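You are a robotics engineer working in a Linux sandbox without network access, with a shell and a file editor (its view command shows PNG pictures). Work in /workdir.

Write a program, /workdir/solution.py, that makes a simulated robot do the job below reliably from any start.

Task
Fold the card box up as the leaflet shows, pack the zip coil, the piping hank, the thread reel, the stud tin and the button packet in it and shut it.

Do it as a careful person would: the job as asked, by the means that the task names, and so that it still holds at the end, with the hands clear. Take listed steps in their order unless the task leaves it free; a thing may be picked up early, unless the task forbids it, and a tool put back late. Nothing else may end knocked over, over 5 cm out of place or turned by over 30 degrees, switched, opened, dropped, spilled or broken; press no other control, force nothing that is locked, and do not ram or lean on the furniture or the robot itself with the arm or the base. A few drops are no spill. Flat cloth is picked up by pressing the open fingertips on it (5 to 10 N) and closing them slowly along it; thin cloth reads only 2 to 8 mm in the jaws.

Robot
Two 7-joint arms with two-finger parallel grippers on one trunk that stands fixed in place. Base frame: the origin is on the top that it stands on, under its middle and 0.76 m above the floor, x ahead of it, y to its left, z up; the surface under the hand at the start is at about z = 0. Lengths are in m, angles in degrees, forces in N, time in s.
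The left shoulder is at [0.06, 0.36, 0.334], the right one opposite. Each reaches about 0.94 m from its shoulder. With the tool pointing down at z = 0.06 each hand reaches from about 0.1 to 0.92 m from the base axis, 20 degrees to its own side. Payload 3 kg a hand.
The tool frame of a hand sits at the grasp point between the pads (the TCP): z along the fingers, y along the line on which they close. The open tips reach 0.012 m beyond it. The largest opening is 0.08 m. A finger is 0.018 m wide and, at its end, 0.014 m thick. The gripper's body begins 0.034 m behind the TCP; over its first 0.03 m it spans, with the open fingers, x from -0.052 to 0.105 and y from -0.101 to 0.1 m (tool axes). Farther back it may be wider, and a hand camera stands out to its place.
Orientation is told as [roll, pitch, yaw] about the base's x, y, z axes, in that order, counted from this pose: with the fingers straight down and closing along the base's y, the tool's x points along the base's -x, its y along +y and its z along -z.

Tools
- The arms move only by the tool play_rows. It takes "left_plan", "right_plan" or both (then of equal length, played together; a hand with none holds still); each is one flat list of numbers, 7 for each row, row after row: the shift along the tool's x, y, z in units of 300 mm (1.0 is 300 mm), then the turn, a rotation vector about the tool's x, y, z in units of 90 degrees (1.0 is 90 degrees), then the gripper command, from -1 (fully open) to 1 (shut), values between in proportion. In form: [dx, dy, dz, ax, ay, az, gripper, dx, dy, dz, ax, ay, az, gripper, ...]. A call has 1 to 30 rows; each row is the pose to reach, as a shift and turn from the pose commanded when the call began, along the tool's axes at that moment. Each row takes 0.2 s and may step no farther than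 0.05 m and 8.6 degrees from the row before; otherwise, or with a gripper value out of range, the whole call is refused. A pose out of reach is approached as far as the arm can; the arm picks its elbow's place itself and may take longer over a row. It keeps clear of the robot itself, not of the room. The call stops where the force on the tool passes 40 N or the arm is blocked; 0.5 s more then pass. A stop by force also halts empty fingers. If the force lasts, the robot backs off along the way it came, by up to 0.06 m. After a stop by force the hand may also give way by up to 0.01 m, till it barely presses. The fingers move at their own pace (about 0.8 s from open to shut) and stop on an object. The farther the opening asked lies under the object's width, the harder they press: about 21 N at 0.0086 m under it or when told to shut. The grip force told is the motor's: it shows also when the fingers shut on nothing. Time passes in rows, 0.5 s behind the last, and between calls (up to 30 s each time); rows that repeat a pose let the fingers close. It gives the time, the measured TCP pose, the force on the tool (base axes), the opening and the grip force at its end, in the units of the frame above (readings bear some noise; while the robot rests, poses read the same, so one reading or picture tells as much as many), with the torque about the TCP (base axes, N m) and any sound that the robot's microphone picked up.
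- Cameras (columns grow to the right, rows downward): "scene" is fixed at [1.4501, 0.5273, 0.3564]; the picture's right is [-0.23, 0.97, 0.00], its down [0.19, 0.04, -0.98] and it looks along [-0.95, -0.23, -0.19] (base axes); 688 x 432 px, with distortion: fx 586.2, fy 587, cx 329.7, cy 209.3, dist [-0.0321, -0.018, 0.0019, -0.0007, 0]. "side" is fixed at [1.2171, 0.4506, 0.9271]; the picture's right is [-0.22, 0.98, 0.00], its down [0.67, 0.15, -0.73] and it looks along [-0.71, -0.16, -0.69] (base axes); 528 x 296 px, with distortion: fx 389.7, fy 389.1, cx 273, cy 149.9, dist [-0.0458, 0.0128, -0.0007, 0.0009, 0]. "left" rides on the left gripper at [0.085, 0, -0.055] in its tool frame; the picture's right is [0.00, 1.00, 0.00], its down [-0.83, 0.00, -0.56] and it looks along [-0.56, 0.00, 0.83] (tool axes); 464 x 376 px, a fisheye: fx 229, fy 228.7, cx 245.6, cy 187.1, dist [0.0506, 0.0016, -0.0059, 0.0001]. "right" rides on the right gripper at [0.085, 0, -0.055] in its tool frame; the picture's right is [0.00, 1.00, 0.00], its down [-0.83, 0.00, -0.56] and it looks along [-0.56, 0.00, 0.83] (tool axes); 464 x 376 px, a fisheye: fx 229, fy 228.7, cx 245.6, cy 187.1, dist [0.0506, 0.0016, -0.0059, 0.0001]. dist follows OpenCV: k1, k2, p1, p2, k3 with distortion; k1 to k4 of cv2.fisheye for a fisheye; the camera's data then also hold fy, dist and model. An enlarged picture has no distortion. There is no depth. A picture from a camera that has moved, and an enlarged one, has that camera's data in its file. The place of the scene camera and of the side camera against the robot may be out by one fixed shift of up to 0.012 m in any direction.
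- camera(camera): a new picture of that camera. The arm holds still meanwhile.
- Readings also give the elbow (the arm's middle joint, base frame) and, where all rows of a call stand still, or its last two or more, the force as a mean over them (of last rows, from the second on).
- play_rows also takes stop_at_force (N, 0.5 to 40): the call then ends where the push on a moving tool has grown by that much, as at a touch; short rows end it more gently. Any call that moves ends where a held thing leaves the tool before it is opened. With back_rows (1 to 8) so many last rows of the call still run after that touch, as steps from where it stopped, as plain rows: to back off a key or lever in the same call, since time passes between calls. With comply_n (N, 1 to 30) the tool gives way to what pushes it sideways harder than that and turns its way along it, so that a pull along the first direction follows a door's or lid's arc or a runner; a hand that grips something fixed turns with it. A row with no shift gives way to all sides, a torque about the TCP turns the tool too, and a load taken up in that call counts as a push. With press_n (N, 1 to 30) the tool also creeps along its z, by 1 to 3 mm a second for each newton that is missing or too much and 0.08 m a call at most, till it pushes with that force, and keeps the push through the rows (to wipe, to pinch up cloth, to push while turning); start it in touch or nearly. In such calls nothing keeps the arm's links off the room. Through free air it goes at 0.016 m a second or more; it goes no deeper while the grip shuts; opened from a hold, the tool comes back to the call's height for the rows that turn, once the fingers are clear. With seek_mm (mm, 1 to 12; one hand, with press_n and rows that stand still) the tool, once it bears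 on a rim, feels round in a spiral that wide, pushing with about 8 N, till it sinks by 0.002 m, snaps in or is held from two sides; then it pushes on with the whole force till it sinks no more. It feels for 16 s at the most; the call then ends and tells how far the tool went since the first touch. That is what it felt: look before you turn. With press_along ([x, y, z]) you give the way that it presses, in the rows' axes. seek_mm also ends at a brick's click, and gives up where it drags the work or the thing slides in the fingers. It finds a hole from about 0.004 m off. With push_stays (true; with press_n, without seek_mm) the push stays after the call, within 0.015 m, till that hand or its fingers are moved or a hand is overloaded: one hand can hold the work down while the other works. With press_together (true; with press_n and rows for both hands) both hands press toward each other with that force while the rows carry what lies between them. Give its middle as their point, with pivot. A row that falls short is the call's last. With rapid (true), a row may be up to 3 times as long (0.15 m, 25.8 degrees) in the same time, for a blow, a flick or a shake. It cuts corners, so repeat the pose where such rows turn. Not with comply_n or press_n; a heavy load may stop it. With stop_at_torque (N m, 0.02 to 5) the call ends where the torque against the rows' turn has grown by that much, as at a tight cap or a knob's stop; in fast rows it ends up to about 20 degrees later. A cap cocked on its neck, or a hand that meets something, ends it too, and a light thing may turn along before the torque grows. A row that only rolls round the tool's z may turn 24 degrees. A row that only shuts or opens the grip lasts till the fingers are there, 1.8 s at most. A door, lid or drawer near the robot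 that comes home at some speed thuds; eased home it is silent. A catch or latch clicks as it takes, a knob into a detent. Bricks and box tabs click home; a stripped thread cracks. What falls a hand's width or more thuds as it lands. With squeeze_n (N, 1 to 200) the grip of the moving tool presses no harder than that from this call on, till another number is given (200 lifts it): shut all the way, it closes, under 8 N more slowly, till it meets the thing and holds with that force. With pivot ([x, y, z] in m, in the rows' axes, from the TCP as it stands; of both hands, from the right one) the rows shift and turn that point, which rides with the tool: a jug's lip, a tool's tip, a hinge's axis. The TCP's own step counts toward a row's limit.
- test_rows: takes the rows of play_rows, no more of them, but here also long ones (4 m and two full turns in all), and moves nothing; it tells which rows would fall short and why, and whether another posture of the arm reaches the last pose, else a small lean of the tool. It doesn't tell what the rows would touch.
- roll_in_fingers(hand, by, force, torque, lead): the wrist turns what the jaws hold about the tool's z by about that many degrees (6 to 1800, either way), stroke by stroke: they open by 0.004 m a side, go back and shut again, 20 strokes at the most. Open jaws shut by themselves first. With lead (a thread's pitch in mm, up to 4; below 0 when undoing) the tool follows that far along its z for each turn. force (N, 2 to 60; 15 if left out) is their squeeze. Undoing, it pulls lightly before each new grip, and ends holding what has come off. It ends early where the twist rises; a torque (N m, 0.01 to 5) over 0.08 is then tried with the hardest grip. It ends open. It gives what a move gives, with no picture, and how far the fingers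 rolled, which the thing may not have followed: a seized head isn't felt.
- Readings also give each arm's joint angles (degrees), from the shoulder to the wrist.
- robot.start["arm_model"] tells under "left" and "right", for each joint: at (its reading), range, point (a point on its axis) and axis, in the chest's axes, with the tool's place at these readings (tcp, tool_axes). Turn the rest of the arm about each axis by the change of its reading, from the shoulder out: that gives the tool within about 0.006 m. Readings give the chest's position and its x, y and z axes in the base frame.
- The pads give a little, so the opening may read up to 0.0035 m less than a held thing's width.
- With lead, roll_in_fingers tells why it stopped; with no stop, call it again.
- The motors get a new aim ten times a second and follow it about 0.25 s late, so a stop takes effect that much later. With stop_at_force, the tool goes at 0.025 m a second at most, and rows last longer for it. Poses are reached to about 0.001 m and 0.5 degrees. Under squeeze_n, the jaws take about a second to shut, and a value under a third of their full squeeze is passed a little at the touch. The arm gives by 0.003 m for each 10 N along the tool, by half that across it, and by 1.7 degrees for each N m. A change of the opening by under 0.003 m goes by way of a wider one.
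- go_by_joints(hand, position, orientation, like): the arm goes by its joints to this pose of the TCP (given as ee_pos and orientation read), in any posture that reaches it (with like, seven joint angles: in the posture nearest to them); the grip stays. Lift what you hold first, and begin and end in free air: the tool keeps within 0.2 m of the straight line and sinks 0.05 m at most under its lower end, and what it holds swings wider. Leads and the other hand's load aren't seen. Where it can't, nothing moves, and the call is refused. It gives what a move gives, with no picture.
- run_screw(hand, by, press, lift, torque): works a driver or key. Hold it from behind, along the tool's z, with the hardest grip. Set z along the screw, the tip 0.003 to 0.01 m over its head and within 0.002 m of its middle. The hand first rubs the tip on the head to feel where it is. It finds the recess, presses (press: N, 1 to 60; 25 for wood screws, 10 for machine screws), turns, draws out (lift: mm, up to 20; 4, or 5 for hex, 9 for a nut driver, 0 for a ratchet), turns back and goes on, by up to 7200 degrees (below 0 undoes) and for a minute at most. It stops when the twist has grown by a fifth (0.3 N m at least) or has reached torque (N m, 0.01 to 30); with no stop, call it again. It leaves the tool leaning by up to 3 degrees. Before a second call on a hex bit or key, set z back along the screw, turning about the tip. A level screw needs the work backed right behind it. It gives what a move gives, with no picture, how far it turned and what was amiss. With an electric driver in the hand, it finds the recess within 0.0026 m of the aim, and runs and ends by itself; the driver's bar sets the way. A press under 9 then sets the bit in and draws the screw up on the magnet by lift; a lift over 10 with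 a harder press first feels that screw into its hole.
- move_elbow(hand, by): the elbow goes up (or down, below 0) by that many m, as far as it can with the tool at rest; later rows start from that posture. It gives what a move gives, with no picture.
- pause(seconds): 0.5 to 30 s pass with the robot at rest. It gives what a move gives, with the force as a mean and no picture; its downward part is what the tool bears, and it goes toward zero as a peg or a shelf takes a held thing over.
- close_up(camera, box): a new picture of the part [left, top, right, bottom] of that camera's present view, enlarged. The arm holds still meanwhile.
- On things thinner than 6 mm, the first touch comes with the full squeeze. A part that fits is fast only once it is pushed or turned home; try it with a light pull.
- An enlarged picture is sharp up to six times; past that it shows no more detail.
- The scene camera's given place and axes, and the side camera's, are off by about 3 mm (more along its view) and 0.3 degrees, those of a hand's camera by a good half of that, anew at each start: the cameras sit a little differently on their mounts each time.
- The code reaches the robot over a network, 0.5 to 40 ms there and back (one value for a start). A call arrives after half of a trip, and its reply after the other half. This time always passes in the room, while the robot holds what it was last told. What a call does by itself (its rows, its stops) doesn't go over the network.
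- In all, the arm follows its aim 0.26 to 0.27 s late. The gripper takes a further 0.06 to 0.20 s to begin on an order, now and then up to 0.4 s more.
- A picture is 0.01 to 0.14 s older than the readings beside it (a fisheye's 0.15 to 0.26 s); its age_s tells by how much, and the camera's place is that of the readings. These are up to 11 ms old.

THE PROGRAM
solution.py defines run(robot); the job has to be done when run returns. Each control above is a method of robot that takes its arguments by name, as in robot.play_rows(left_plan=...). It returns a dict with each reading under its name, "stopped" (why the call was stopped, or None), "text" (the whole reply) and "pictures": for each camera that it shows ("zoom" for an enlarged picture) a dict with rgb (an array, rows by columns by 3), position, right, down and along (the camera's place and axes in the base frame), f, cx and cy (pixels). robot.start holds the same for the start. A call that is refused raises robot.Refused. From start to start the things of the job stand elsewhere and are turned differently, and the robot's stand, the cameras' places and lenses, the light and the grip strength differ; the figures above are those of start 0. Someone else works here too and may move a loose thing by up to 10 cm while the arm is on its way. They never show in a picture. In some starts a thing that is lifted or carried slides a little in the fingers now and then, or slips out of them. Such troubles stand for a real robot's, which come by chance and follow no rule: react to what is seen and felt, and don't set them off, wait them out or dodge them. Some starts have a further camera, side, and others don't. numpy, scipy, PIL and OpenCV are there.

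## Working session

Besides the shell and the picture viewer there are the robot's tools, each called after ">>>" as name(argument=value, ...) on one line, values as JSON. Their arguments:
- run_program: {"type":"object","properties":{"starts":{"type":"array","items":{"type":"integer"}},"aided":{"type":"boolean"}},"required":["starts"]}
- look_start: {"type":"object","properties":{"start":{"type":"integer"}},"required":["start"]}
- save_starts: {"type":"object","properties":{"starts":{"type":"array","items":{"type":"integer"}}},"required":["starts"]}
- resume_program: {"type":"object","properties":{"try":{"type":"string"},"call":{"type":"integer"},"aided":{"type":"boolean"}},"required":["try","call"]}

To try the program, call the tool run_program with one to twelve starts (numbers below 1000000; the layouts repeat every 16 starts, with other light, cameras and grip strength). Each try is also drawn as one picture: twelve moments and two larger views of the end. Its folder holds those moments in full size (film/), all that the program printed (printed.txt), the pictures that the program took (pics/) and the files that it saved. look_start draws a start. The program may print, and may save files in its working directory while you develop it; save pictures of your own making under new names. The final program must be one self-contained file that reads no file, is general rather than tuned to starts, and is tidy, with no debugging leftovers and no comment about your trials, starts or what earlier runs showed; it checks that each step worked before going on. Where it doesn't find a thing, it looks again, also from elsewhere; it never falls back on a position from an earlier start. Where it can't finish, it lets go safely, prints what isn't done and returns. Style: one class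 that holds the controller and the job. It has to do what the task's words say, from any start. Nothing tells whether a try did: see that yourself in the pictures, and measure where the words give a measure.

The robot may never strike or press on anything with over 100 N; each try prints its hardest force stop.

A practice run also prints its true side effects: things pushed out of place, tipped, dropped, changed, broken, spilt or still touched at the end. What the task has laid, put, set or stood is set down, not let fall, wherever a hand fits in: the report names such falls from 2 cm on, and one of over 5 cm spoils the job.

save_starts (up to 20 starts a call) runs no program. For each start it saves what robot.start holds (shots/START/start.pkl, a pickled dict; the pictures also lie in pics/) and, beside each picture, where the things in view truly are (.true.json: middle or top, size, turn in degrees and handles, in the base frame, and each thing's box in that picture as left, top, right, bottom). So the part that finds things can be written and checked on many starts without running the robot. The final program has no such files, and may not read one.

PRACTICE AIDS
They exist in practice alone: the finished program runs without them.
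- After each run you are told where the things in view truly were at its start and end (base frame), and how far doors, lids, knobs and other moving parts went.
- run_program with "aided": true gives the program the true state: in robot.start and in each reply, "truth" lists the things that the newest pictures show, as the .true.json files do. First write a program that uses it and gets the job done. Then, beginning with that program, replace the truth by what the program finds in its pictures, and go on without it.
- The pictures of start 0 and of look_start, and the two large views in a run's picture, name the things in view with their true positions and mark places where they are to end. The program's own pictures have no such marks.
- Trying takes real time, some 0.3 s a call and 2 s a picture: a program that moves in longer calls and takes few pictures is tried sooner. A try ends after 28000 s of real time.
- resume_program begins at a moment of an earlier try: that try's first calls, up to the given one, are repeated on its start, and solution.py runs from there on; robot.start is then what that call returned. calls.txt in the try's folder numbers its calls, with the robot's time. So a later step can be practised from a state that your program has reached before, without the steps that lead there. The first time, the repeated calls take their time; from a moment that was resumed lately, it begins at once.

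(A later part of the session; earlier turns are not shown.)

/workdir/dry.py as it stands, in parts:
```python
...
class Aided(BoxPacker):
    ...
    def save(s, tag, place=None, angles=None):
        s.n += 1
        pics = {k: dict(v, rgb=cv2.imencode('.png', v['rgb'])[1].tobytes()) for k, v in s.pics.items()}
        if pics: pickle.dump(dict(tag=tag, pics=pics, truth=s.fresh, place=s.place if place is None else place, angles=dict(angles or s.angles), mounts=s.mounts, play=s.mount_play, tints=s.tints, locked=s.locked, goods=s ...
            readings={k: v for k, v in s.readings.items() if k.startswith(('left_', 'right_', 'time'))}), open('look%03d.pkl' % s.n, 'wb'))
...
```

```bash
cd /workdir && ls runs/080_start124/pics | wc -l; ls runs/080_start124/pics | grep png | tail -75 | tr '\n' ' '; cat runs/080_start124/pics/$(ls runs/080_start124/pics | grep json | tail -1) | cut -c1-600; grep -n "GOODS\b" -A8 src/2_card.py | head -60
```

```text
440
471_left.png 472_right.png 479_zoom.png 480_left.png 481_right.png 484_zoom.png 485_left.png 486_right.png 500_zoom.png 501_left.png 502_right.png 504_left.png 505_zoom.png 510_left.png 512_left.png 515_left.png 516_zoom.png 520_left.png 522_left.png 527_zoom.png 528_left.png 529_right.png 534_left.png 537_left.png 539_left.png 544_zoom.png 545_left.png 546_right.png 552_left.png 555_left.png 557_left.png 560_left.png 561_zoom.png 564_left.png 566_left.png 569_left.png 570_zoom.png 573_left.png 575_left.png 582_left.png 583_zoom.png 587_left.png 589_left.png 594_zoom.png 595_left.png 596_right.png 601_left.png 604_left.png 606_left.png 611_zoom.png 612_left.png 613_right.png 618_left.png 621_left.png 623_left.png 629_zoom.png 630_left.png 631_right.png 636_left.png 638_zoom.png 639_left.png 640_right.png 641_left.png 645_zoom.png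 646_left.png 647_right.png 655_zoom.png 656_left.png 657_right.png 661_zoom.png 662_left.png 663_right.png 698_zoom.png 699_left.png 700_right.png {"position": [0.3224, 0.0925, 0.1725], "right": [-0.5839, -0.8119, -0.0], "down": [-0.6715, 0.4829, 0.562], "along": [-0.4564, 0.3282, -0.8271], "f": 229.0, "cx": 245.6, "cy": 187.1, "fy": 228.7, "dist": [0.0506, 0.0016, -0.0059, 0.0001], "model": "fisheye", "age_s": 0.193}
415:GOODS = {"thread reel": (0.038, None, 0.028, (-0.001, 0.012)),
416-         "piping hank": (0.052, 0.066, 0.024, (-0.037, -0.043)),
417-         "button packet": (0.055, 0.040, 0.024, (-0.048, 0.041)),
418-         "zip coil": (0.050, None, 0.026, (0.041, -0.043)),
419-         "stud tin": (0.050, None, 0.022, (0.041, 0.043))}
420-GRIP_HEIGHT = 0.024
421-
422-
423-def thing_distance(points, name, place):
--
425:    width, length = GOODS[name][:2]
426-    local = (points[:, :2] - place[:2]) @ turn(Z, place[2])[:2, :2]
427-    return norm(np.maximum(np.abs(local) - (length / 2, width / 2), 0)) if length else norm(local) - width / 2
428-
429-
430-def pack_job(angles, name, packed):
431-    """Setting a thing down in the box. Only the left hand reaches all of the tray; near its own foot it has to lean."""
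432:    width, length, height, spot = GOODS[name]
433-    options, blocks = [], raised_blocks(angles)
434-    for other in packed:
435:        half = np.array([GOODS[other][1] or GOODS[other][0], GOODS[other][0], 0]) / 2
436:        blocks[other] = np.eye(3), np.r_[GOODS[other][3], CARD], -half, half + Z * GOODS[other][2]
437-    foot = np.array([(x * (length or 0.8 * width) / 2, y * width / 2, -GRIP_HEIGHT) for x in (1, -1) for y in (1, -1)])
438-    for flip, pitch, roll in itertools.product((1, -1), (0, -14, 14), (0, -10, 10, -19, 19)):
439-        tilt = turn(X, roll) @ turn(Y, pitch)
440-        rotation, point = tilt @ pointing_down(flip * Y), np.r_[spot, CARD] - tilt[2] @ foot[(foot @ tilt[2]).argmin()] * Z
441-        point[:2] += tilt[:2, 2] * (GRIP_HEIGHT - height / 2)
442-        rooms = [hand_room(point + Z * rise, rotation, width + 0.009, blocks, packed) for rise in (0, 0.003, 0.045, 0.09)]
443-        if min(rooms[1:]) > 0.002:
444-            options.append(option([(point + Z * 0.003 * (rooms[0] < 0.002), rotation)], -0.0008 * np.hypot(pitch, roll)))
```

```bash
cd /workdir && cat > pm.py <<'E'
import sys,glob
from PIL import Image, ImageDraw
run,cols,H=sys.argv[1],int(sys.argv[2]),int(sys.argv[3]); ims=[]
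for a in sys.argv[4:]:
    s,n=a.split(':'); p=sorted(glob.glob(f'runs/{run}_start{s}/pics/{int(n):03d}_*.png'))[0]
    im=Image.open(p).convert('RGB'); k=min(H/im.height,1.3*H/im.width); im=im.resize((int(im.width*k),int(im.height*k)),Image.LANCZOS); ImageDraw.Draw(im).text((4,4),a,fill='red'); ims.append(im)
W=int(1.3*H); M=Image.new('RGB',(W*cols,H*((len(ims)-1)//cols+1)))
for i,im in enumerate(ims): M.paste(im,(W*(i%cols),H*(i//cols)))
M.save('w/m.png')
E
python3 pm.py 080 4 340 124:510 124:512 124:515 124:555 124:557 124:560 124:564 124:566 124:569 124:573 124:575 124:582 124:587 124:589 124:601; sed -n 455,545p runs/080_start124/calls.txt | tr '\n' ';'; sed -n '/^LOOKS/,/^$/p' src/3_sight.py
```

```text
455 696.7 s camera;456 696.8 s close_up;457 703.2 s go_by_joints;458 705.3 s go_by_joints;459 708.4 s go_by_joints;460 710.3 s play_rows;461 710.3 s camera;462 711.5 s play_rows;463 711.5 s camera;464 712.7 s play_rows;465 713.8 s go_by_joints;466 713.9 s camera;467 713.9 s close_up;468 723.2 s go_by_joints;469 724.0 s play_rows;470 724.0 s camera;471 725.2 s play_rows;472 725.2 s camera;473 727.3 s play_rows;474 729.6 s play_rows;475 731.0 s play_rows;476 732.9 s go_by_joints;477 732.9 s close_up;478 732.9 s camera;479 732.9 s camera;480 734.4 s play_rows;481 737.6 s play_rows;482 739.0 s play_rows;483 740.3 s play_rows;484 740.3 s camera;485 743.5 s go_by_joints;486 744.7 s play_rows;487 744.7 s camera;488 745.9 s play_rows;489 745.9 s camera;490 748.1 s play_rows;491 750.4 s play_rows;492 751.7 s play_rows;493 754.8 s go_by_joints;494 754.9 s close_up;495 754.9 s camera;496 754.9 s camera;497 756.2 s play_rows;498 759.4 s play_rows;499 761.0 s play_rows;500 762.3 s play_rows;501 762.3 s camera;502 765.4 s go_by_joints;503 766.4 s play_rows;504 766.4 s camera;505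 767.6 s play_rows;506 767.6 s camera;507 768.8 s play_rows;508 770.2 s go_by_joints;509 770.2 s camera;510 770.2 s close_up;511 775.6 s go_by_joints;512 776.4 s play_rows;513 776.4 s camera;514 777.5 s play_rows;515 777.6 s camera;516 778.8 s play_rows;517 780.2 s go_by_joints;518 780.2 s camera;519 780.2 s close_up;520 784.8 s go_by_joints;521 785.5 s play_rows;522 785.5 s camera;523 786.7 s play_rows;524 786.7 s camera;525 788.8 s play_rows;526 791.2 s play_rows;527 793.1 s play_rows;528 794.8 s play_rows;529 795.8 s play_rows;530 797.0 s go_by_joints;531 797.0 s camera;532 797.0 s close_up;533 802.3 s go_by_joints;534 803.2 s play_rows;535 803.2 s camera;536 804.4 s play_rows;537 804.4 s camera;538 806.5 s play_rows;539 808.9 s play_rows;540 810.2 s play_rows;541 813.0 s go_by_joints;542 813.0 s close_up;543 813.0 s camera;544 813.0 s camera;545 814.5 s play_rows;LOOKS = {"thread reel": painted((ring(16, 32), "white", 0.4), (ring(7, 32, 8), "white", 0.3), (ring(22, 32), "white", -0.7),
                                (LETTERING + 6 * Z, "letters", -0.4), (FLANK, "red", 0.9)),
         "stud tin": painted((ring(17.5, 26), "cream", 0.5), (ring(12, 26), "cream", 0.2), (LETTERING, "letters", 0.7),
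                             (ring(17.5, 26), "letters", -0.7), (ring(23, 26), "steel", 0.25), (ring(22, 26), "cream", -0.2),
                             (np.r_[ring(28, 26), ring(32, 26)], "cream", -1), (FLANK - 6 * Z, "red", -0.7)),
         "zip coil": painted((np.r_[ring(22.5, 30), ring(13, 30)], "blue", 0.8), (ring(6.5, 30, 8), "brown", 0.3), (ring(28, 30), "blue", -0.5)),
         "button packet": painted((frame_points(10, 22.5, 28), "white", 0.4), (grid_points((-18, -15, 15, 18), range(-24, 25, 8), 28), "green", 0.6),
                                  (frame_points(23, 30.5, 28), "green", -0.3), (frame_points(26, 33, 28), "white", -0.45)),
         "piping hank": painted((np.r_[frame_points(25, 22, 28, 3), grid_points(range(-18, 19, 3), (0,), 28)], "cord", 0.7),
                                (grid_points((-30.5, 30.5), range(-21, 22, 6), 25), "brown", 0.5),
                                (frame_points(37, 29, 27), "brown", -0.2), (frame_points(31, 30, 28), "cord", -0.4))}
TRAY_RIM = frame_points(78, 133, 12, 11) / 1000
```

View /workdir/w/m.png

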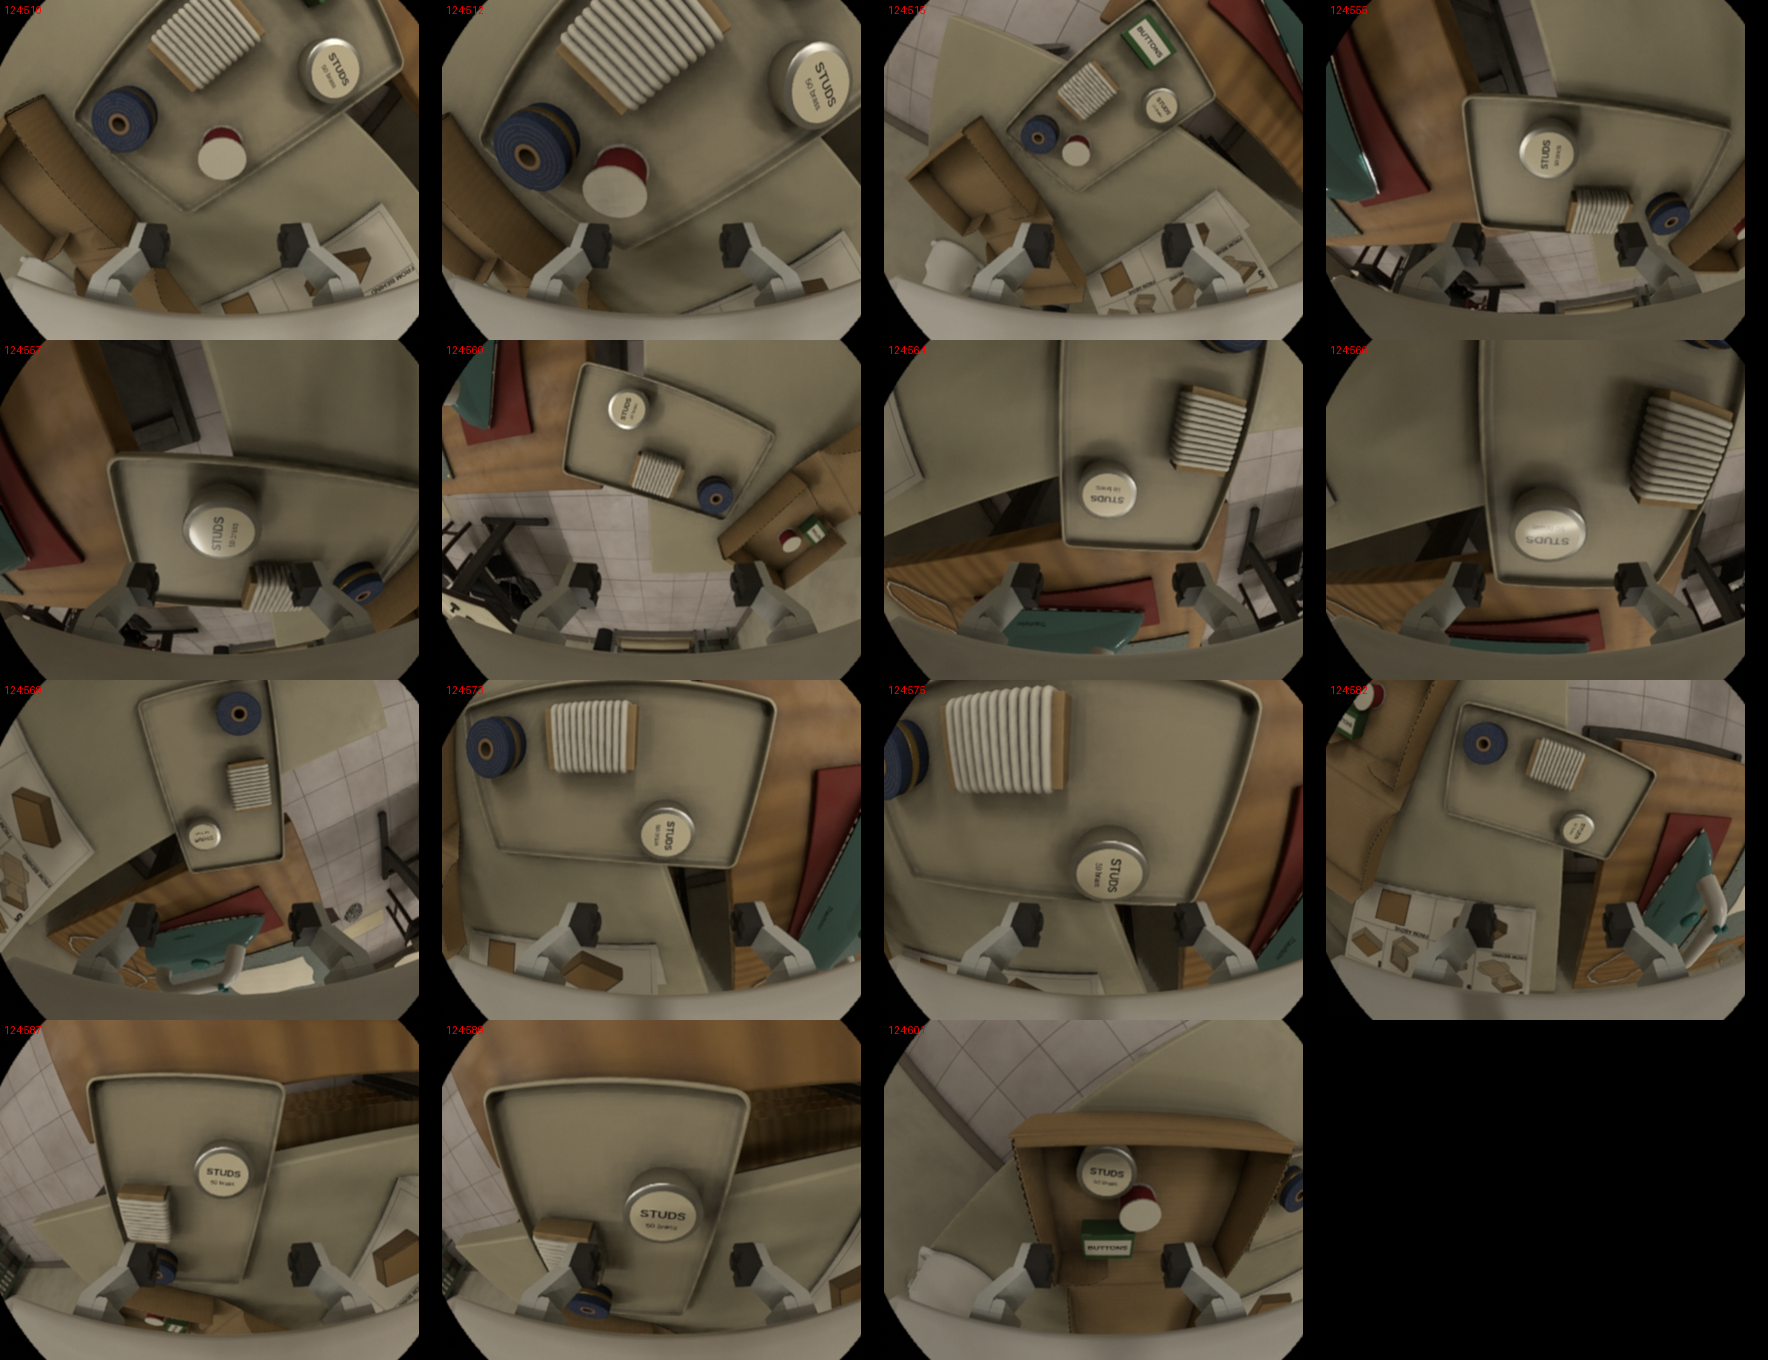

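```bash
cd /workdir && timeout 60 python3 - <<'E'
import ast,re,collections
src=open('solution.py').read(); t=ast.parse(src)
names=collections.Counter(re.findall(r'\w+',src))
defs=[n.name for n in ast.walk(t) if isinstance(n,ast.FunctionDef)]
defs+=[x.id for n in t.body if isinstance(n,ast.Assign) for g in n.targets for x in ast.walk(g) if isinstance(x,ast.Name)]
defs+=[n.attr for n in ast.walk(t) if isinstance(n,ast.Attribute) and isinstance(n.ctx,ast.Store)]
print('unused',[d for d in set(defs) if names[d]<2])
for f in [n for n in ast.walk(t) if isinstance(n,ast.FunctionDef)]:
    st={x.id for x in ast.walk(f) if isinstance(x,ast.Name) and isinstance(x.ctx,ast.Store)}|{a.arg for a in f.args.args}
    ld={x.id for x in ast.walk(f) if isinstance(x,ast.Name) and isinstance(x.ctx,ast.Load)}
    if st-ld-{'_','self'}: print(f.name,st-ld-{'_','self'})
print([ (i+1,len(l)) for i,l in enumerate(src.splitlines()) if len(l)>140])
print([n.name for n in t.body if isinstance(n,ast.ClassDef)])
E
grep -n -i "trial\|start \|run \|debug\|todo\|open(" solution.py | grep '#\|"""' | head; grep -n "#" solution.py | grep -v -- "-----" | cut -c1-170
```

```text
unused ['__init__']
solve_arm {'z6'}
[(273, 146), (358, 142), (365, 147), (613, 144), (687, 145), (803, 141), (808, 141), (967, 147), (1019, 145), (1020, 149), (1306, 145), (1613, 147), (1619, 170), (1626, 148), (1674, 143), (1683, 144)]
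['BoxPacker']
92:# Spheres that cover the right arm (link, x, y, z, radius); link 7 is the hand. The left arm is its mirror image.
259:# The front wall is raised by the edge of a panel farther out: the second crease and that panel.
263:# The folds in their order: how far the hand takes each, how the card then comes to rest, and the least that will do.
264:# The tuck is left springy, since it is its pressure on the inner wall that keeps the lid shut.
272:# How a panel and those that it hangs on may stand after it has been worked on.
618:# The other hand first keeps the box from sliding, then pushes the tuck's edge over the inner wall with the end of its body.
641:# What is packed, in order: its width between the jaws, its other side (None if it is round), its height, its spot in the box.
694:# How far each camera may sit off its given place (m) and axes (rad), as a covariance.
764:# A state of the card is its place followed by the angles of all panels but the floor, so panel i turns by entry i + 2.
935:# Colours as they differ from the flat card's, and how much they vary.
1013:# The things stand with the line on which the jaws close along y.
```

```bash
cd /workdir && sed -n '/^OVERFOLD/,/^def ear_pose/p' src/2_card.py | cut -c1-170 | head -190
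```

```text
OVERFOLD, SPRUNG, LEAST = ({fold[0]: fold[i] for fold in FOLDS} for i in (1, 2, 3))
# How a panel and those that it hangs on may stand after it has been worked on.
GUESSES = {"tuck": [(60, 0, 22), (55, 20, 42), (52, 24, 70), (48, 46, 51), (48, 65, 80)], "inner wall": [(0, 33, 2), (60, 54, 52), (108, 70, 90)]}


def panel_frames(angles):
    """Rotation and shift of every panel in the box's frame."""
    frames = {}
    for name, (parent, point, way, _) in PANELS.items():
        if parent is None:
            frames[name] = np.eye(3), np.zeros(3)
        else:
            fold, (rotation, shift) = turn((way[1], -way[0], 0), angles.get(name, 0)), frames[parent]
            frames[name] = rotation @ fold, shift + rotation @ (point - fold @ point)
    return frames


def raised_blocks(angles):
    return {name: (rotation, shift, *BOUNDS[name]) for name, (rotation, shift) in panel_frames(angles).items()
            if rotation[2, 2] < 0.995}


def crease(name, angles):
    """A point of a panel's crease, the crease's axis, and the way out and the normal that the panel has unfolded."""
    parent, point, way, _ = PANELS[name]
    rotation, shift = panel_frames(angles)[parent]
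    return shift + rotation @ point, rotation @ cross(way, Z), rotation @ way, rotation @ Z


def reach_of(name):
    """How far the edge by which a panel is raised lies from its crease."""
    _, point, way, _ = PANELS[name]
    return ((PANELS[CHAINS.get(name, (name,))[-1]][3] - point[:2]) @ way[:2]).max()


def card_rim(angles):
    """Points along the edges of all panels."""
    points = []
    for name, (rotation, shift) in panel_frames(angles).items():
        outline = np.c_[PANELS[name][3], np.full(len(PANELS[name][3]), CARD / 2)]
        for a, b in zip(outline, np.roll(outline, -1, 0)):
            points.append(shift + np.linspace(a, b, int(norm(b - a) / 0.028) + 1, endpoint=False) @ rotation.T)
    return np.vstack(points)


def hand_room(points, rotation, width, blocks, touched=()):
    """Clearance of the hand from the table and from raised panels; the fingers may meet those in `touched`."""
    cloud = np.vstack([BODY, finger_points(width)]) @ rotation.T
    body = np.arange(len(cloud)) < len(BODY)
    room = points[..., 2] + cloud[body, 2].min() - 0.004
    for name, (frame, shift, low, high) in blocks.items():
        top = shift[2] + np.maximum(frame[2] * low, frame[2] * high).sum()
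        near = (cloud[:, 2] + points[..., 2].min() < top + 0.012) & (body | (name not in touched))
        if near.any():
            room = np.minimum(room, block_distance(points[..., None, :] + cloud[near], (frame, shift, low, high)).min(-1))
    return room


def first_touch(cloud, way, name, angles):
    """How far the points go along a way till they meet a panel (NaN if they pass it)."""
    (rotation, shift), (low, high) = panel_frames(angles)[name], BOUNDS[name]
    local, way = (cloud - shift) @ rotation, way @ rotation
    way = np.where(np.abs(way) < 1e-9, 1e-9, way)
    a, b = (low - local) / way, (high - local) / way
    enter, leave = np.minimum(a, b).max(1), np.maximum(a, b).min(1)
    return enter[enter <= leave].min() if (enter <= leave).any() else np.nan


# ------------------------------------------------------------------------------------------------ how folds are made

def option(poses, merit, **details):
    """One way for a hand to do a step: it comes down on the first of the poses, passes through the others and rises."""
    first, last = ([(above(point), rotation)] for point, rotation in (poses[0], poses[-1]))
    return dict(poses=first + poses + last * (len(poses) > 1), merit=merit, **details)


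def bundle(options, width=0.0):
    return dict(options=options, width=width, merit=np.array([o["merit"] for o in options]),
                points=np.array([[p for p, _ in o["poses"]] for o in options]),
                rotations=np.array([[r for _, r in o["poses"]] for o in options]))


def hold_options(spots, states, yaws=range(0, 360, 45)):
    """Shut fingers pressing the card on the table at one of the spots (x, y, merit), clear of the card in all states.

    A side that stands loose may be leaned outwards a little.
    """
    blocks = [raised_blocks({**state, **{side: 70 for side in SIDES if 70 < state[side] == states[0][side] and states[0]["front wall"] < 80}})
              for state in states]
    options = []
    for rotation, lean in leanings(yaws, (-35, -20, 0, 20, 35), (0, -14, 14) if "tuck" in blocks[0] else (0,)):
        points = np.array([(x, y, CARD) for x, y, _ in spots]) - lowest_point(SHUT_FINGERS @ rotation.T)
        rooms = np.min([hand_room(points, rotation, 0, b) for b in blocks], 0)
        merits = np.minimum(hand_room(points, rotation, 0, raised_blocks(states[0])) - 0.002, 0) + np.minimum(rooms, 0.01) - 0.0002 * lean
        options += [option([(point, rotation)], spot[2] + merit) for point, room, merit, spot in zip(points, rooms, merits, spots) if room > 0.004]
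    return bundle(options)


def clamp_options(states, spots):
    """Jaws that pinch a side wall at one of the spots (x, y, merit) and lean out of the way of the lid."""
    options, blocks = [], [raised_blocks(state) for state in states]
    for (x, y, merit), flip, lean in itertools.product(spots, (1, -1), (0, 15, 30, 42, 54)):
        pose = np.array([x, y, 0.043]), turn(Y, lean) @ pointing_down(flip * Y)
        room = min(hand_room(pose[0] + np.outer((-0.005, 0, 0.005), Y), pose[1], 0.01, b, (SIDES[y > 0],)).min() for b in blocks)
        if room > 0.003:
            options.append(option([pose], merit + min(room, 0.01), pinch=True))
    return bundle(options, 0.03)


def flap_state(angles, name, angle):
    if name in CHAINS:
        return {**angles, CHAINS[name][1]: 0, name: min(angle, 90), CHAINS[name][0]: max(angle - 90, 0)}
    return {**angles, name: angle}


def straightened(angles, name):
    """Takes a wall and the panels beyond it for one straight flap with the same outer edge."""
    bend = 0.52 * angles["wall top"] + 0.46 * angles["inner wall"]
    return flap_state(angles, name, angles[name] + bend * (name in CHAINS))


def edge_height(name, angle):
    a = np.radians(angle)
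    return CARD / 2 + reach_of(name) * np.sin(a) - CARD / 2 * np.cos(a)


def flap_pose(angles, name, style, angle):
    """The pose of the shut hand when it has pushed a flap up by its edge, and then over, to that angle."""
    point, axis, out, _ = crease(name, angles)
    lean = style["lean"] * np.interp(angle, [45, 110], [0, 1])
    rotation, along = turn(axis, -lean) @ style["upright"], style["along"]
    cloud = SHUT_FINGERS @ rotation.T
    sole = cloud[SHUT_FINGERS[:, 2] > TIP - 0.0001]
    lead = lowest_point(sole[sole @ out < (sole @ out).min() + 0.001])
    foot, length, a = (point + axis * along) * [1, 1, 0], reach_of(name), np.radians(angle)
    state, panel = flap_state(angles, name, angle), CHAINS.get(name, (name,))[-1]
    if name in CHAINS and angle > 90:
        radial, normal = Z * np.sin(a) + out * np.cos(a), out * np.sin(a) - Z * np.cos(a)
        return foot + Z * (WALL + CARD / 2) + radial * (length - WALL - 0.014) + normal * 0.002 - lead, rotation
    deepest = 0.016 if name in CHAINS else 0.009
    bite = np.interp(angle, [33, 55], [min(edge_height(name, angles[name]) - 0.0005, deepest), deepest])
    height = min(edge_height(name, min(angle, 90)) - bite, length - 0.0125)
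    lever = length - np.interp(angle, [135, 165], [0.011, 0.011 if name in SIDES else 0.018 - 0.0006 * lean])
    pressed = CARD / 2 + lever * np.sin(a)
    if angle > 90:
        height = min(height, pressed)
    if angle <= 120:
        start = foot + out * (length + 0.05) + Z * height - lead
        return start - out * first_touch(start + cloud - Z * 0.0005, -out, panel, state), rotation
    start = foot + out * lever * np.cos(a) * min(1, height / pressed) + Z * 0.1 - lead
    return start - Z * first_touch(start + cloud, -Z, panel, state), rotation


def flap_job(angles, name):
    """Raising a flat flap: one pair of bundles for each point of its edge, the holder in line with it."""
    (point, axis, out, _), goal = crease(name, angles), OVERFOLD[name]
    alongs, backs, asides = {"side": ((-0.055, 0, 0.055), (0.1, 0.135, 0.168), (0,)),
                             "wall": ((-0.055, 0, 0.055), (0.12, 0.133, 0.146), (-0.02, 0, 0.02)),
                             "tuck": ((-0.05, 0, 0.05), (0.125, 0.145), (-0.035, 0, 0.035)),
                             "wing": ((0,), (0.1, 0.13, 0.16), (-0.015, 0, 0.015))}[name.split()[-1]]
    keys = (45, 90, (90 + goal) / 2)[:2 + (name in CHAINS)]
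    keys = [angles[name]] + [key for key in keys if key > angles[name] + 5] + [goal]
    states = [flap_state(angles, name, key) for key in keys]
    blocks = [raised_blocks(state) for state in states]
    touched = [other for other in PANELS if name in (other, PANELS[other][0])] + list(CHAINS.get(name, ())) + ["tuck"]
    rotations = [(turn(out, lean) @ pointing_down(flip * axis), -0.0002 * abs(lean))
                 for flip in (1, -1) for lean in (-15, -8, 0, 8, 15)]
    if name not in CHAINS:
        rotations += [(turn(out, lean) @ pointing_down(flip * out), -0.0002 * abs(lean) - 0.008)
                      for flip in (1, -1) for lean in (-40, -30, -15, 0, 15, 30, 40)]
    pairs, leans = [], (0, 15, 32) if name in CHAINS else (0,) if name in SIDES else (0, 15)
    for along in alongs:
        options = []
        for (upright, merit), lean in itertools.product(rotations, leans):
            style = dict(upright=upright, along=along, lean=lean)
            poses = [flap_pose(angles, name, style, key) for key in keys]
            poses[0] = poses[0][0] + out * 0.006, poses[0][1]
            if np.isfinite([p for p, _ in poses]).all():
                room = min(hand_room(*pose, 0, b, touched) for pose, b in zip(poses, blocks))
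                if room > 0.002:
                    options.append(option(poses + poses[-3:-2], merit + min(room, 0.01), style=style))
        held = [(*(point + axis * (along + aside) - out * back)[:2], -0.2 * abs(aside) - 0.05 * back) for back in backs for aside in asides]
        pairs.append((bundle(options), hold_options(held, states)))
    return dict(pairs=pairs, states=states + [flap_state(angles, name, angle) for angle in (20, 70) if angle > angles[name]],
                yaws=(50, 999) if PANELS[name][0] == "lid" else (-999, 999))


def scoop_job(angles):
    """Shut fingers lean in under the inner wall, close to the wall top, and follow the front wall's arc."""
    keys, lean = np.linspace(max(angles["front wall"], 0), 90, 7), turn(Y, 35)
```

```bash
cd /workdir && ls runs/080_start134/pics | grep zoom.png | tr -d 'a-z_.' | tr '\n' ' '; echo; awk '{printf "%s:%s%s ", $1, int($2), substr($4,1,2)}' runs/080_start134/calls.txt | tr ' ' '\n' | sed -n 245,345p | tr '\n' ' '
```

```text
001 006 010 016 017 022 026 032 033 038 051 052 060 074 080 097 109 115 130 141 147 157 162 177 182 197 201 211 218 237 247 256 264 283 291 301 306 321 326 341 347 361 367 376 380 388 396 420 425 435 439 448 454 466 474 479 488 493 506 518 523 539 550 562 577 588 590 599 614 631 648 666 683 692 698 707 712 721 725 736 749 750 754 763 770 813 
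245:388ca 246:388ca 247:394go 248:397go 249:400go 250:401go 251:403go 252:403cl 253:403ca 254:403ca 255:405pl 256:406pl 257:409pl 258:413pl 259:415pl 260:416pl 261:416cl 262:416ca 263:416ca 264:420go 265:424go 266:424cl 267:424ca 268:424ca 269:427pl 270:428pl 271:430pl 272:431pl 273:433pl 274:435pl 275:437pl 276:439pl 277:441pl 278:442pl 279:443pl 280:443cl 281:443ca 282:443ca 283:450go 284:451go 285:451cl 286:451ca 287:451ca 288:454pl 289:455pl 290:457pl 291:459pl 292:460pl 293:462pl 294:463pl 295:469pl 296:472pl 297:473pl 298:475pl 299:475cl 300:475ca 301:475ca 302:478go 303:479go 304:479cl 305:479ca 306:479ca 307:482pl 308:484pl 309:485pl 310:486pl 311:487pl 312:489pl 313:491pl 314:497pl 315:500pl 316:501pl 317:503pl 318:503cl 319:503ca 320:504ca 321:511go 322:514go 323:514cl 324:514ca 325:514ca 326:515pl 327:517pl 328:519pl 329:524pl 330:526pl 331:527pl 332:527cl 333:527ca 334:527ca 335:529go 336:529cl 337:529ca 338:529ca 339:530pl 340:531pl 341:534pl 342:536pl 343:537pl 344:537cl 345:537ca 
```

```bash
cd /workdir && python3 pm.py 080 4 340 134:283 134:291 134:301 134:306 134:321 134:326 134:341 134:347 134:361 134:322 134:323 134:343; sed -n 255,272p solution.py | cut -c1-170; grep -n "z6" solution.py
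```

```text
SIDES = ("left side", "right side")
CARD = 0.003
WALL = 0.053
BOUNDS = {name: (np.r_[outline.min(0), 0], np.r_[outline.max(0), CARD]) for name, (*_, outline) in PANELS.items()}
# The front wall is raised by the edge of a panel farther out: the second crease and that panel.
CHAINS = {"front wall": ("wall top", "inner wall")}
SLOT_X, SLOT_SPAN = 0.0808, 0.074
EARS = ("left front ear", "right front ear", "left back ear", "right back ear")
# The folds in their order: how far the hand takes each, how the card then comes to rest, and the least that will do.
# The tuck is left springy, since it is its pressure on the inner wall that keeps the lid shut.
FOLDS = ([(name, 176, {name: 88}, 72) for name in SIDES] + [(name, 150, {name: 76}, 60) for name in EARS[:2]]
         + [(name, 125, {name: 90}, 83) for name in EARS[2:]]
         + [("front wall", 115, {"front wall": 44, "wall top": 13, "inner wall": 0}, 24),
            ("inner wall", 180, {"wall top": 82, "inner wall": 98, **dict.fromkeys(("front wall", *SIDES, *EARS[:2]), 90)}, 80),
            ("tuck", 118, {"tuck": 60}, 50), ("left wing", 182, {"left wing": 92}, 89), ("right wing", 182, {"right wing": 92}, 89),
            ("back wall", 74, {"back wall": 24}, 18)])
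OVERFOLD, SPRUNG, LEAST = ({fold[0]: fold[i] for fold in FOLDS} for i in (1, 2, 3))
# How a panel and those that it hangs on may stand after it has been worked on.
143:    x6, y6, z6 = c7 * x7 - s7 * y7, -z7, s7 * x7 + c7 * y7
```

View /workdir/w/m.png

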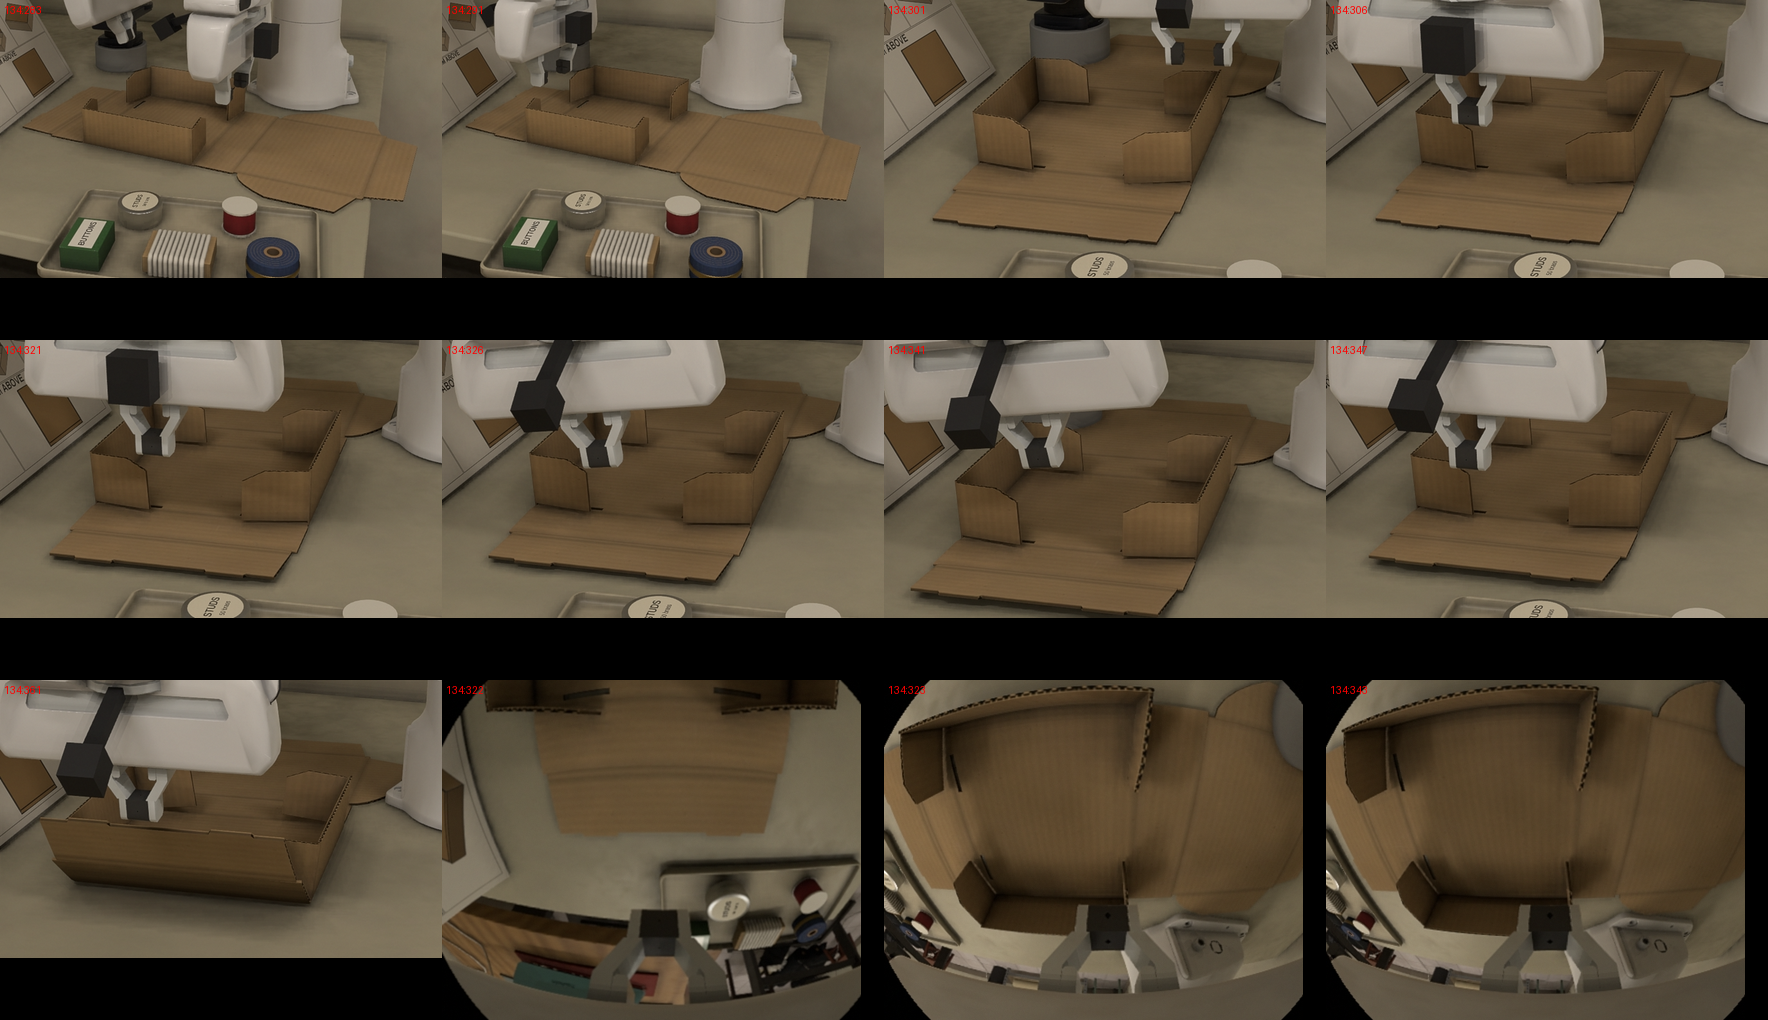

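```bash
cd /workdir && grep -B3 -A4 "left the tool" runs/07[5-7]_*/out.txt | grep -A6 "pack the" | cut -c1-170 | head -40; sed -n 140,146p solution.py; awk 'length>140 {print FILENAME": "FNR": "$0}' src/*.py
```

```text
runs/076_start74/out.txt-pack the stud tin
runs/076_start74/out.txt-  #500 left works, clear 0.018 [-20.  13. 175.]
runs/076_start74/out.txt-   grip 0.0481
runs/076_start74/out.txt-   L61 stud tin True score 0.53 err 23 packed
--
runs/076_start74/out.txt-pack the zip coil
runs/076_start74/out.txt-  #534 left works, clear 0.018 [  0.   0. 180.]
runs/076_start74/out.txt-   grip 0.0488
runs/076_start74/out.txt:STOP #542 stopped in row 4 (left hand): the held thing left the tool; the commanded pose is now
runs/076_start74/out.txt-pack the zip coil
runs/076_start74/out.txt-  #547 left works, clear 0.018 [  0.   0. 180.]
runs/076_start74/out.txt-   grip 0.0483
runs/076_start74/out.txt-pack the piping hank
--
runs/076_start77/out.txt-survey [0.301 0.237 2.958] [0.302 0.236 3.   ] q0.63 edge 0.490 tray [0.649 0.29  0.   ] [0.65, 0.287, 0.006] leaf [0.373 0.054 0.   ] cpu=9
runs/076_start77/out.txt-fold the left side
runs/076_start77/out.txt-  slide [0.301 0.237 2.958] -> [  0.3    0.28 -30.  ] room 0.012 cpu=12
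runs/076_start77/out.txt:STOP #25 stopped in row 7 (right hand): the held thing left the tool; the commanded pose is no
runs/076_start77/out.txt-   L3 #30 t=39 q0.67   [  0.299   0.259 -12.41 ] moved 23
--
runs/076_start77/out.txt-pack the zip coil
runs/076_start77/out.txt-  #569 left works, clear 0.018 [0. 0. 0.]
runs/076_start77/out.txt-   grip 0.0486
runs/076_start77/out.txt:STOP #577 stopped in row 4 (left hand): the held thing left the tool; the commanded pose is now
runs/076_start77/out.txt-pack the zip coil
runs/076_start77/out.txt-  #582 left works, clear 0.018 [0. 0. 0.]
runs/076_start77/out.txt-   grip 0.0479
runs/076_start77/out.txt-shut the lid
--
runs/077_start100/out.txt-survey [ 0.279  0.178 22.417] [ 0.279  0.179 22.   ] q0.51 edge 0.434 tray [0.571 0.273 0.   ] [0.571, 0.273, 0.006] leaf [ 0.404 -0.05   0.   ]
runs/077_start100/out.txt-fold the left side
    index, q7 = np.repeat(np.arange(len(points)), len(grid)), (grid + (in_plane[:, None] - low[6]) % np.radians(step)).ravel()
    x7, y7, z7 = -rotations[index, :, 0], -rotations[index, :, 1], rotations[index, :, 2]
    c7, s7 = np.cos(q7)[:, None], np.sin(q7)[:, None]
    x6, y6, z6 = c7 * x7 - s7 * y7, -z7, s7 * x7 + c7 * y7
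    to_shoulder = FOOT[hand] + 0.333 * Z - (points[index] - 0.207 * z7 - 0.088 * x6)
    reach, upper, lower = norm(to_shoulder), np.hypot(0.316, 0.0825), np.hypot(0.384, 0.0825)
    found = []
src/2_card.py: 46: GUESSES = {"tuck": [(60, 0, 22), (55, 20, 42), (52, 24, 70), (48, 46, 51), (48, 65, 80)], "inner wall": [(0, 33, 2), (60, 54, 52), (108, 70, 90)]}
src/2_card.py: 131:     blocks = [raised_blocks({**state, **{side: 70 for side in SIDES if 70 < state[side] == states[0][side] and states[0]["front wall"] < 80}})
src/2_card.py: 138:         options += [option([(point, rotation)], spot[2] + merit) for point, room, merit, spot in zip(points, rooms, merits, spots) if room > 0.004]
src/2_card.py: 386:         path += [lid_spot(88, min(angles["lid"] + 7 + radius / 5, 44), tilt, radius, 94.5, 0) for radius, tilt in ((0, 30), (20, 34), (55, 42))]
src/2_card.py: 460:             grips.append(dict(pose=(point + axis * along - Z * 0.0001 * firm * abs(lean), inwards @ turn(out, lean) @ pointing_down(flip * out)),
src/3_sight.py: 113:     folds = Rotation.from_rotvec((np.radians(states[:, 2:, None]) * CREASES[:, 1]).reshape(-1, 3)).as_matrix().reshape(len(states), -1, 3, 3)
src/3_sight.py: 118:         rotations[:, i], shifts[:, i] = rotations[:, parent] @ folds[:, i], shifts[:, parent] + dot(rotations[:, parent], shifts[:, i, None])
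src/3_sight.py: 277:         (points / 1000, np.tile(PAINTS[paint], (len(points), 1)), np.full(len(points), weight / len(points))) for points, paint, weight in parts]))
src/3_sight.py: 329:          "zip coil": painted((np.r_[ring(22.5, 30), ring(13, 30)], "blue", 0.8), (ring(6.5, 30, 8), "brown", 0.3), (ring(28, 30), "blue", -0.5)),
src/3_sight.py: 330:          "button packet": painted((frame_points(10, 22.5, 28), "white", 0.4), (grid_points((-18, -15, 15, 18), range(-24, 25, 8), 28), "green", 0.6),
src/4_motion.py: 271:         centres, radii = np.concatenate([spheres[:, WRIST], tips], 1), np.r_[RADII[WRIST], np.full(4, 0.036 if hand in self.gripping else 0.016)]
src/5_look.py: 60:                 found = best([found] + [match(search(functools.partial(overlap, views, card_surface(angles)), self.place, spread, 3000)[0], angles)
src/5_look.py: 67:         self.place, self.unseen = state[:3], [name for name in names if covariance.diagonal()[ORDER.index(name) + 2] > 25 and name not in (*CHAINS["front wall"], "tuck")]
src/5_look.py: 74:         names += ["lid", "tuck"] * ("back wall" in names) + [name for wall in CHAINS if wall in names for name in CHAINS[wall] if name not in names]
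src/5_look.py: 122:         state, self.mounts, covariance, (seen, borne) = fit_card(views, np.r_[self.place, 0 * doubts[3:]], doubts, 0 * self.mounts, MOUNT_PLAY,
src/5_look.py: 132:         place, score = seek(views, LOOKS[name], np.r_[centre[:2], 0], (spread, spread, 90 * bool(GOODS[name][1])), 300 + int(2e5 * spread ** 2))
```

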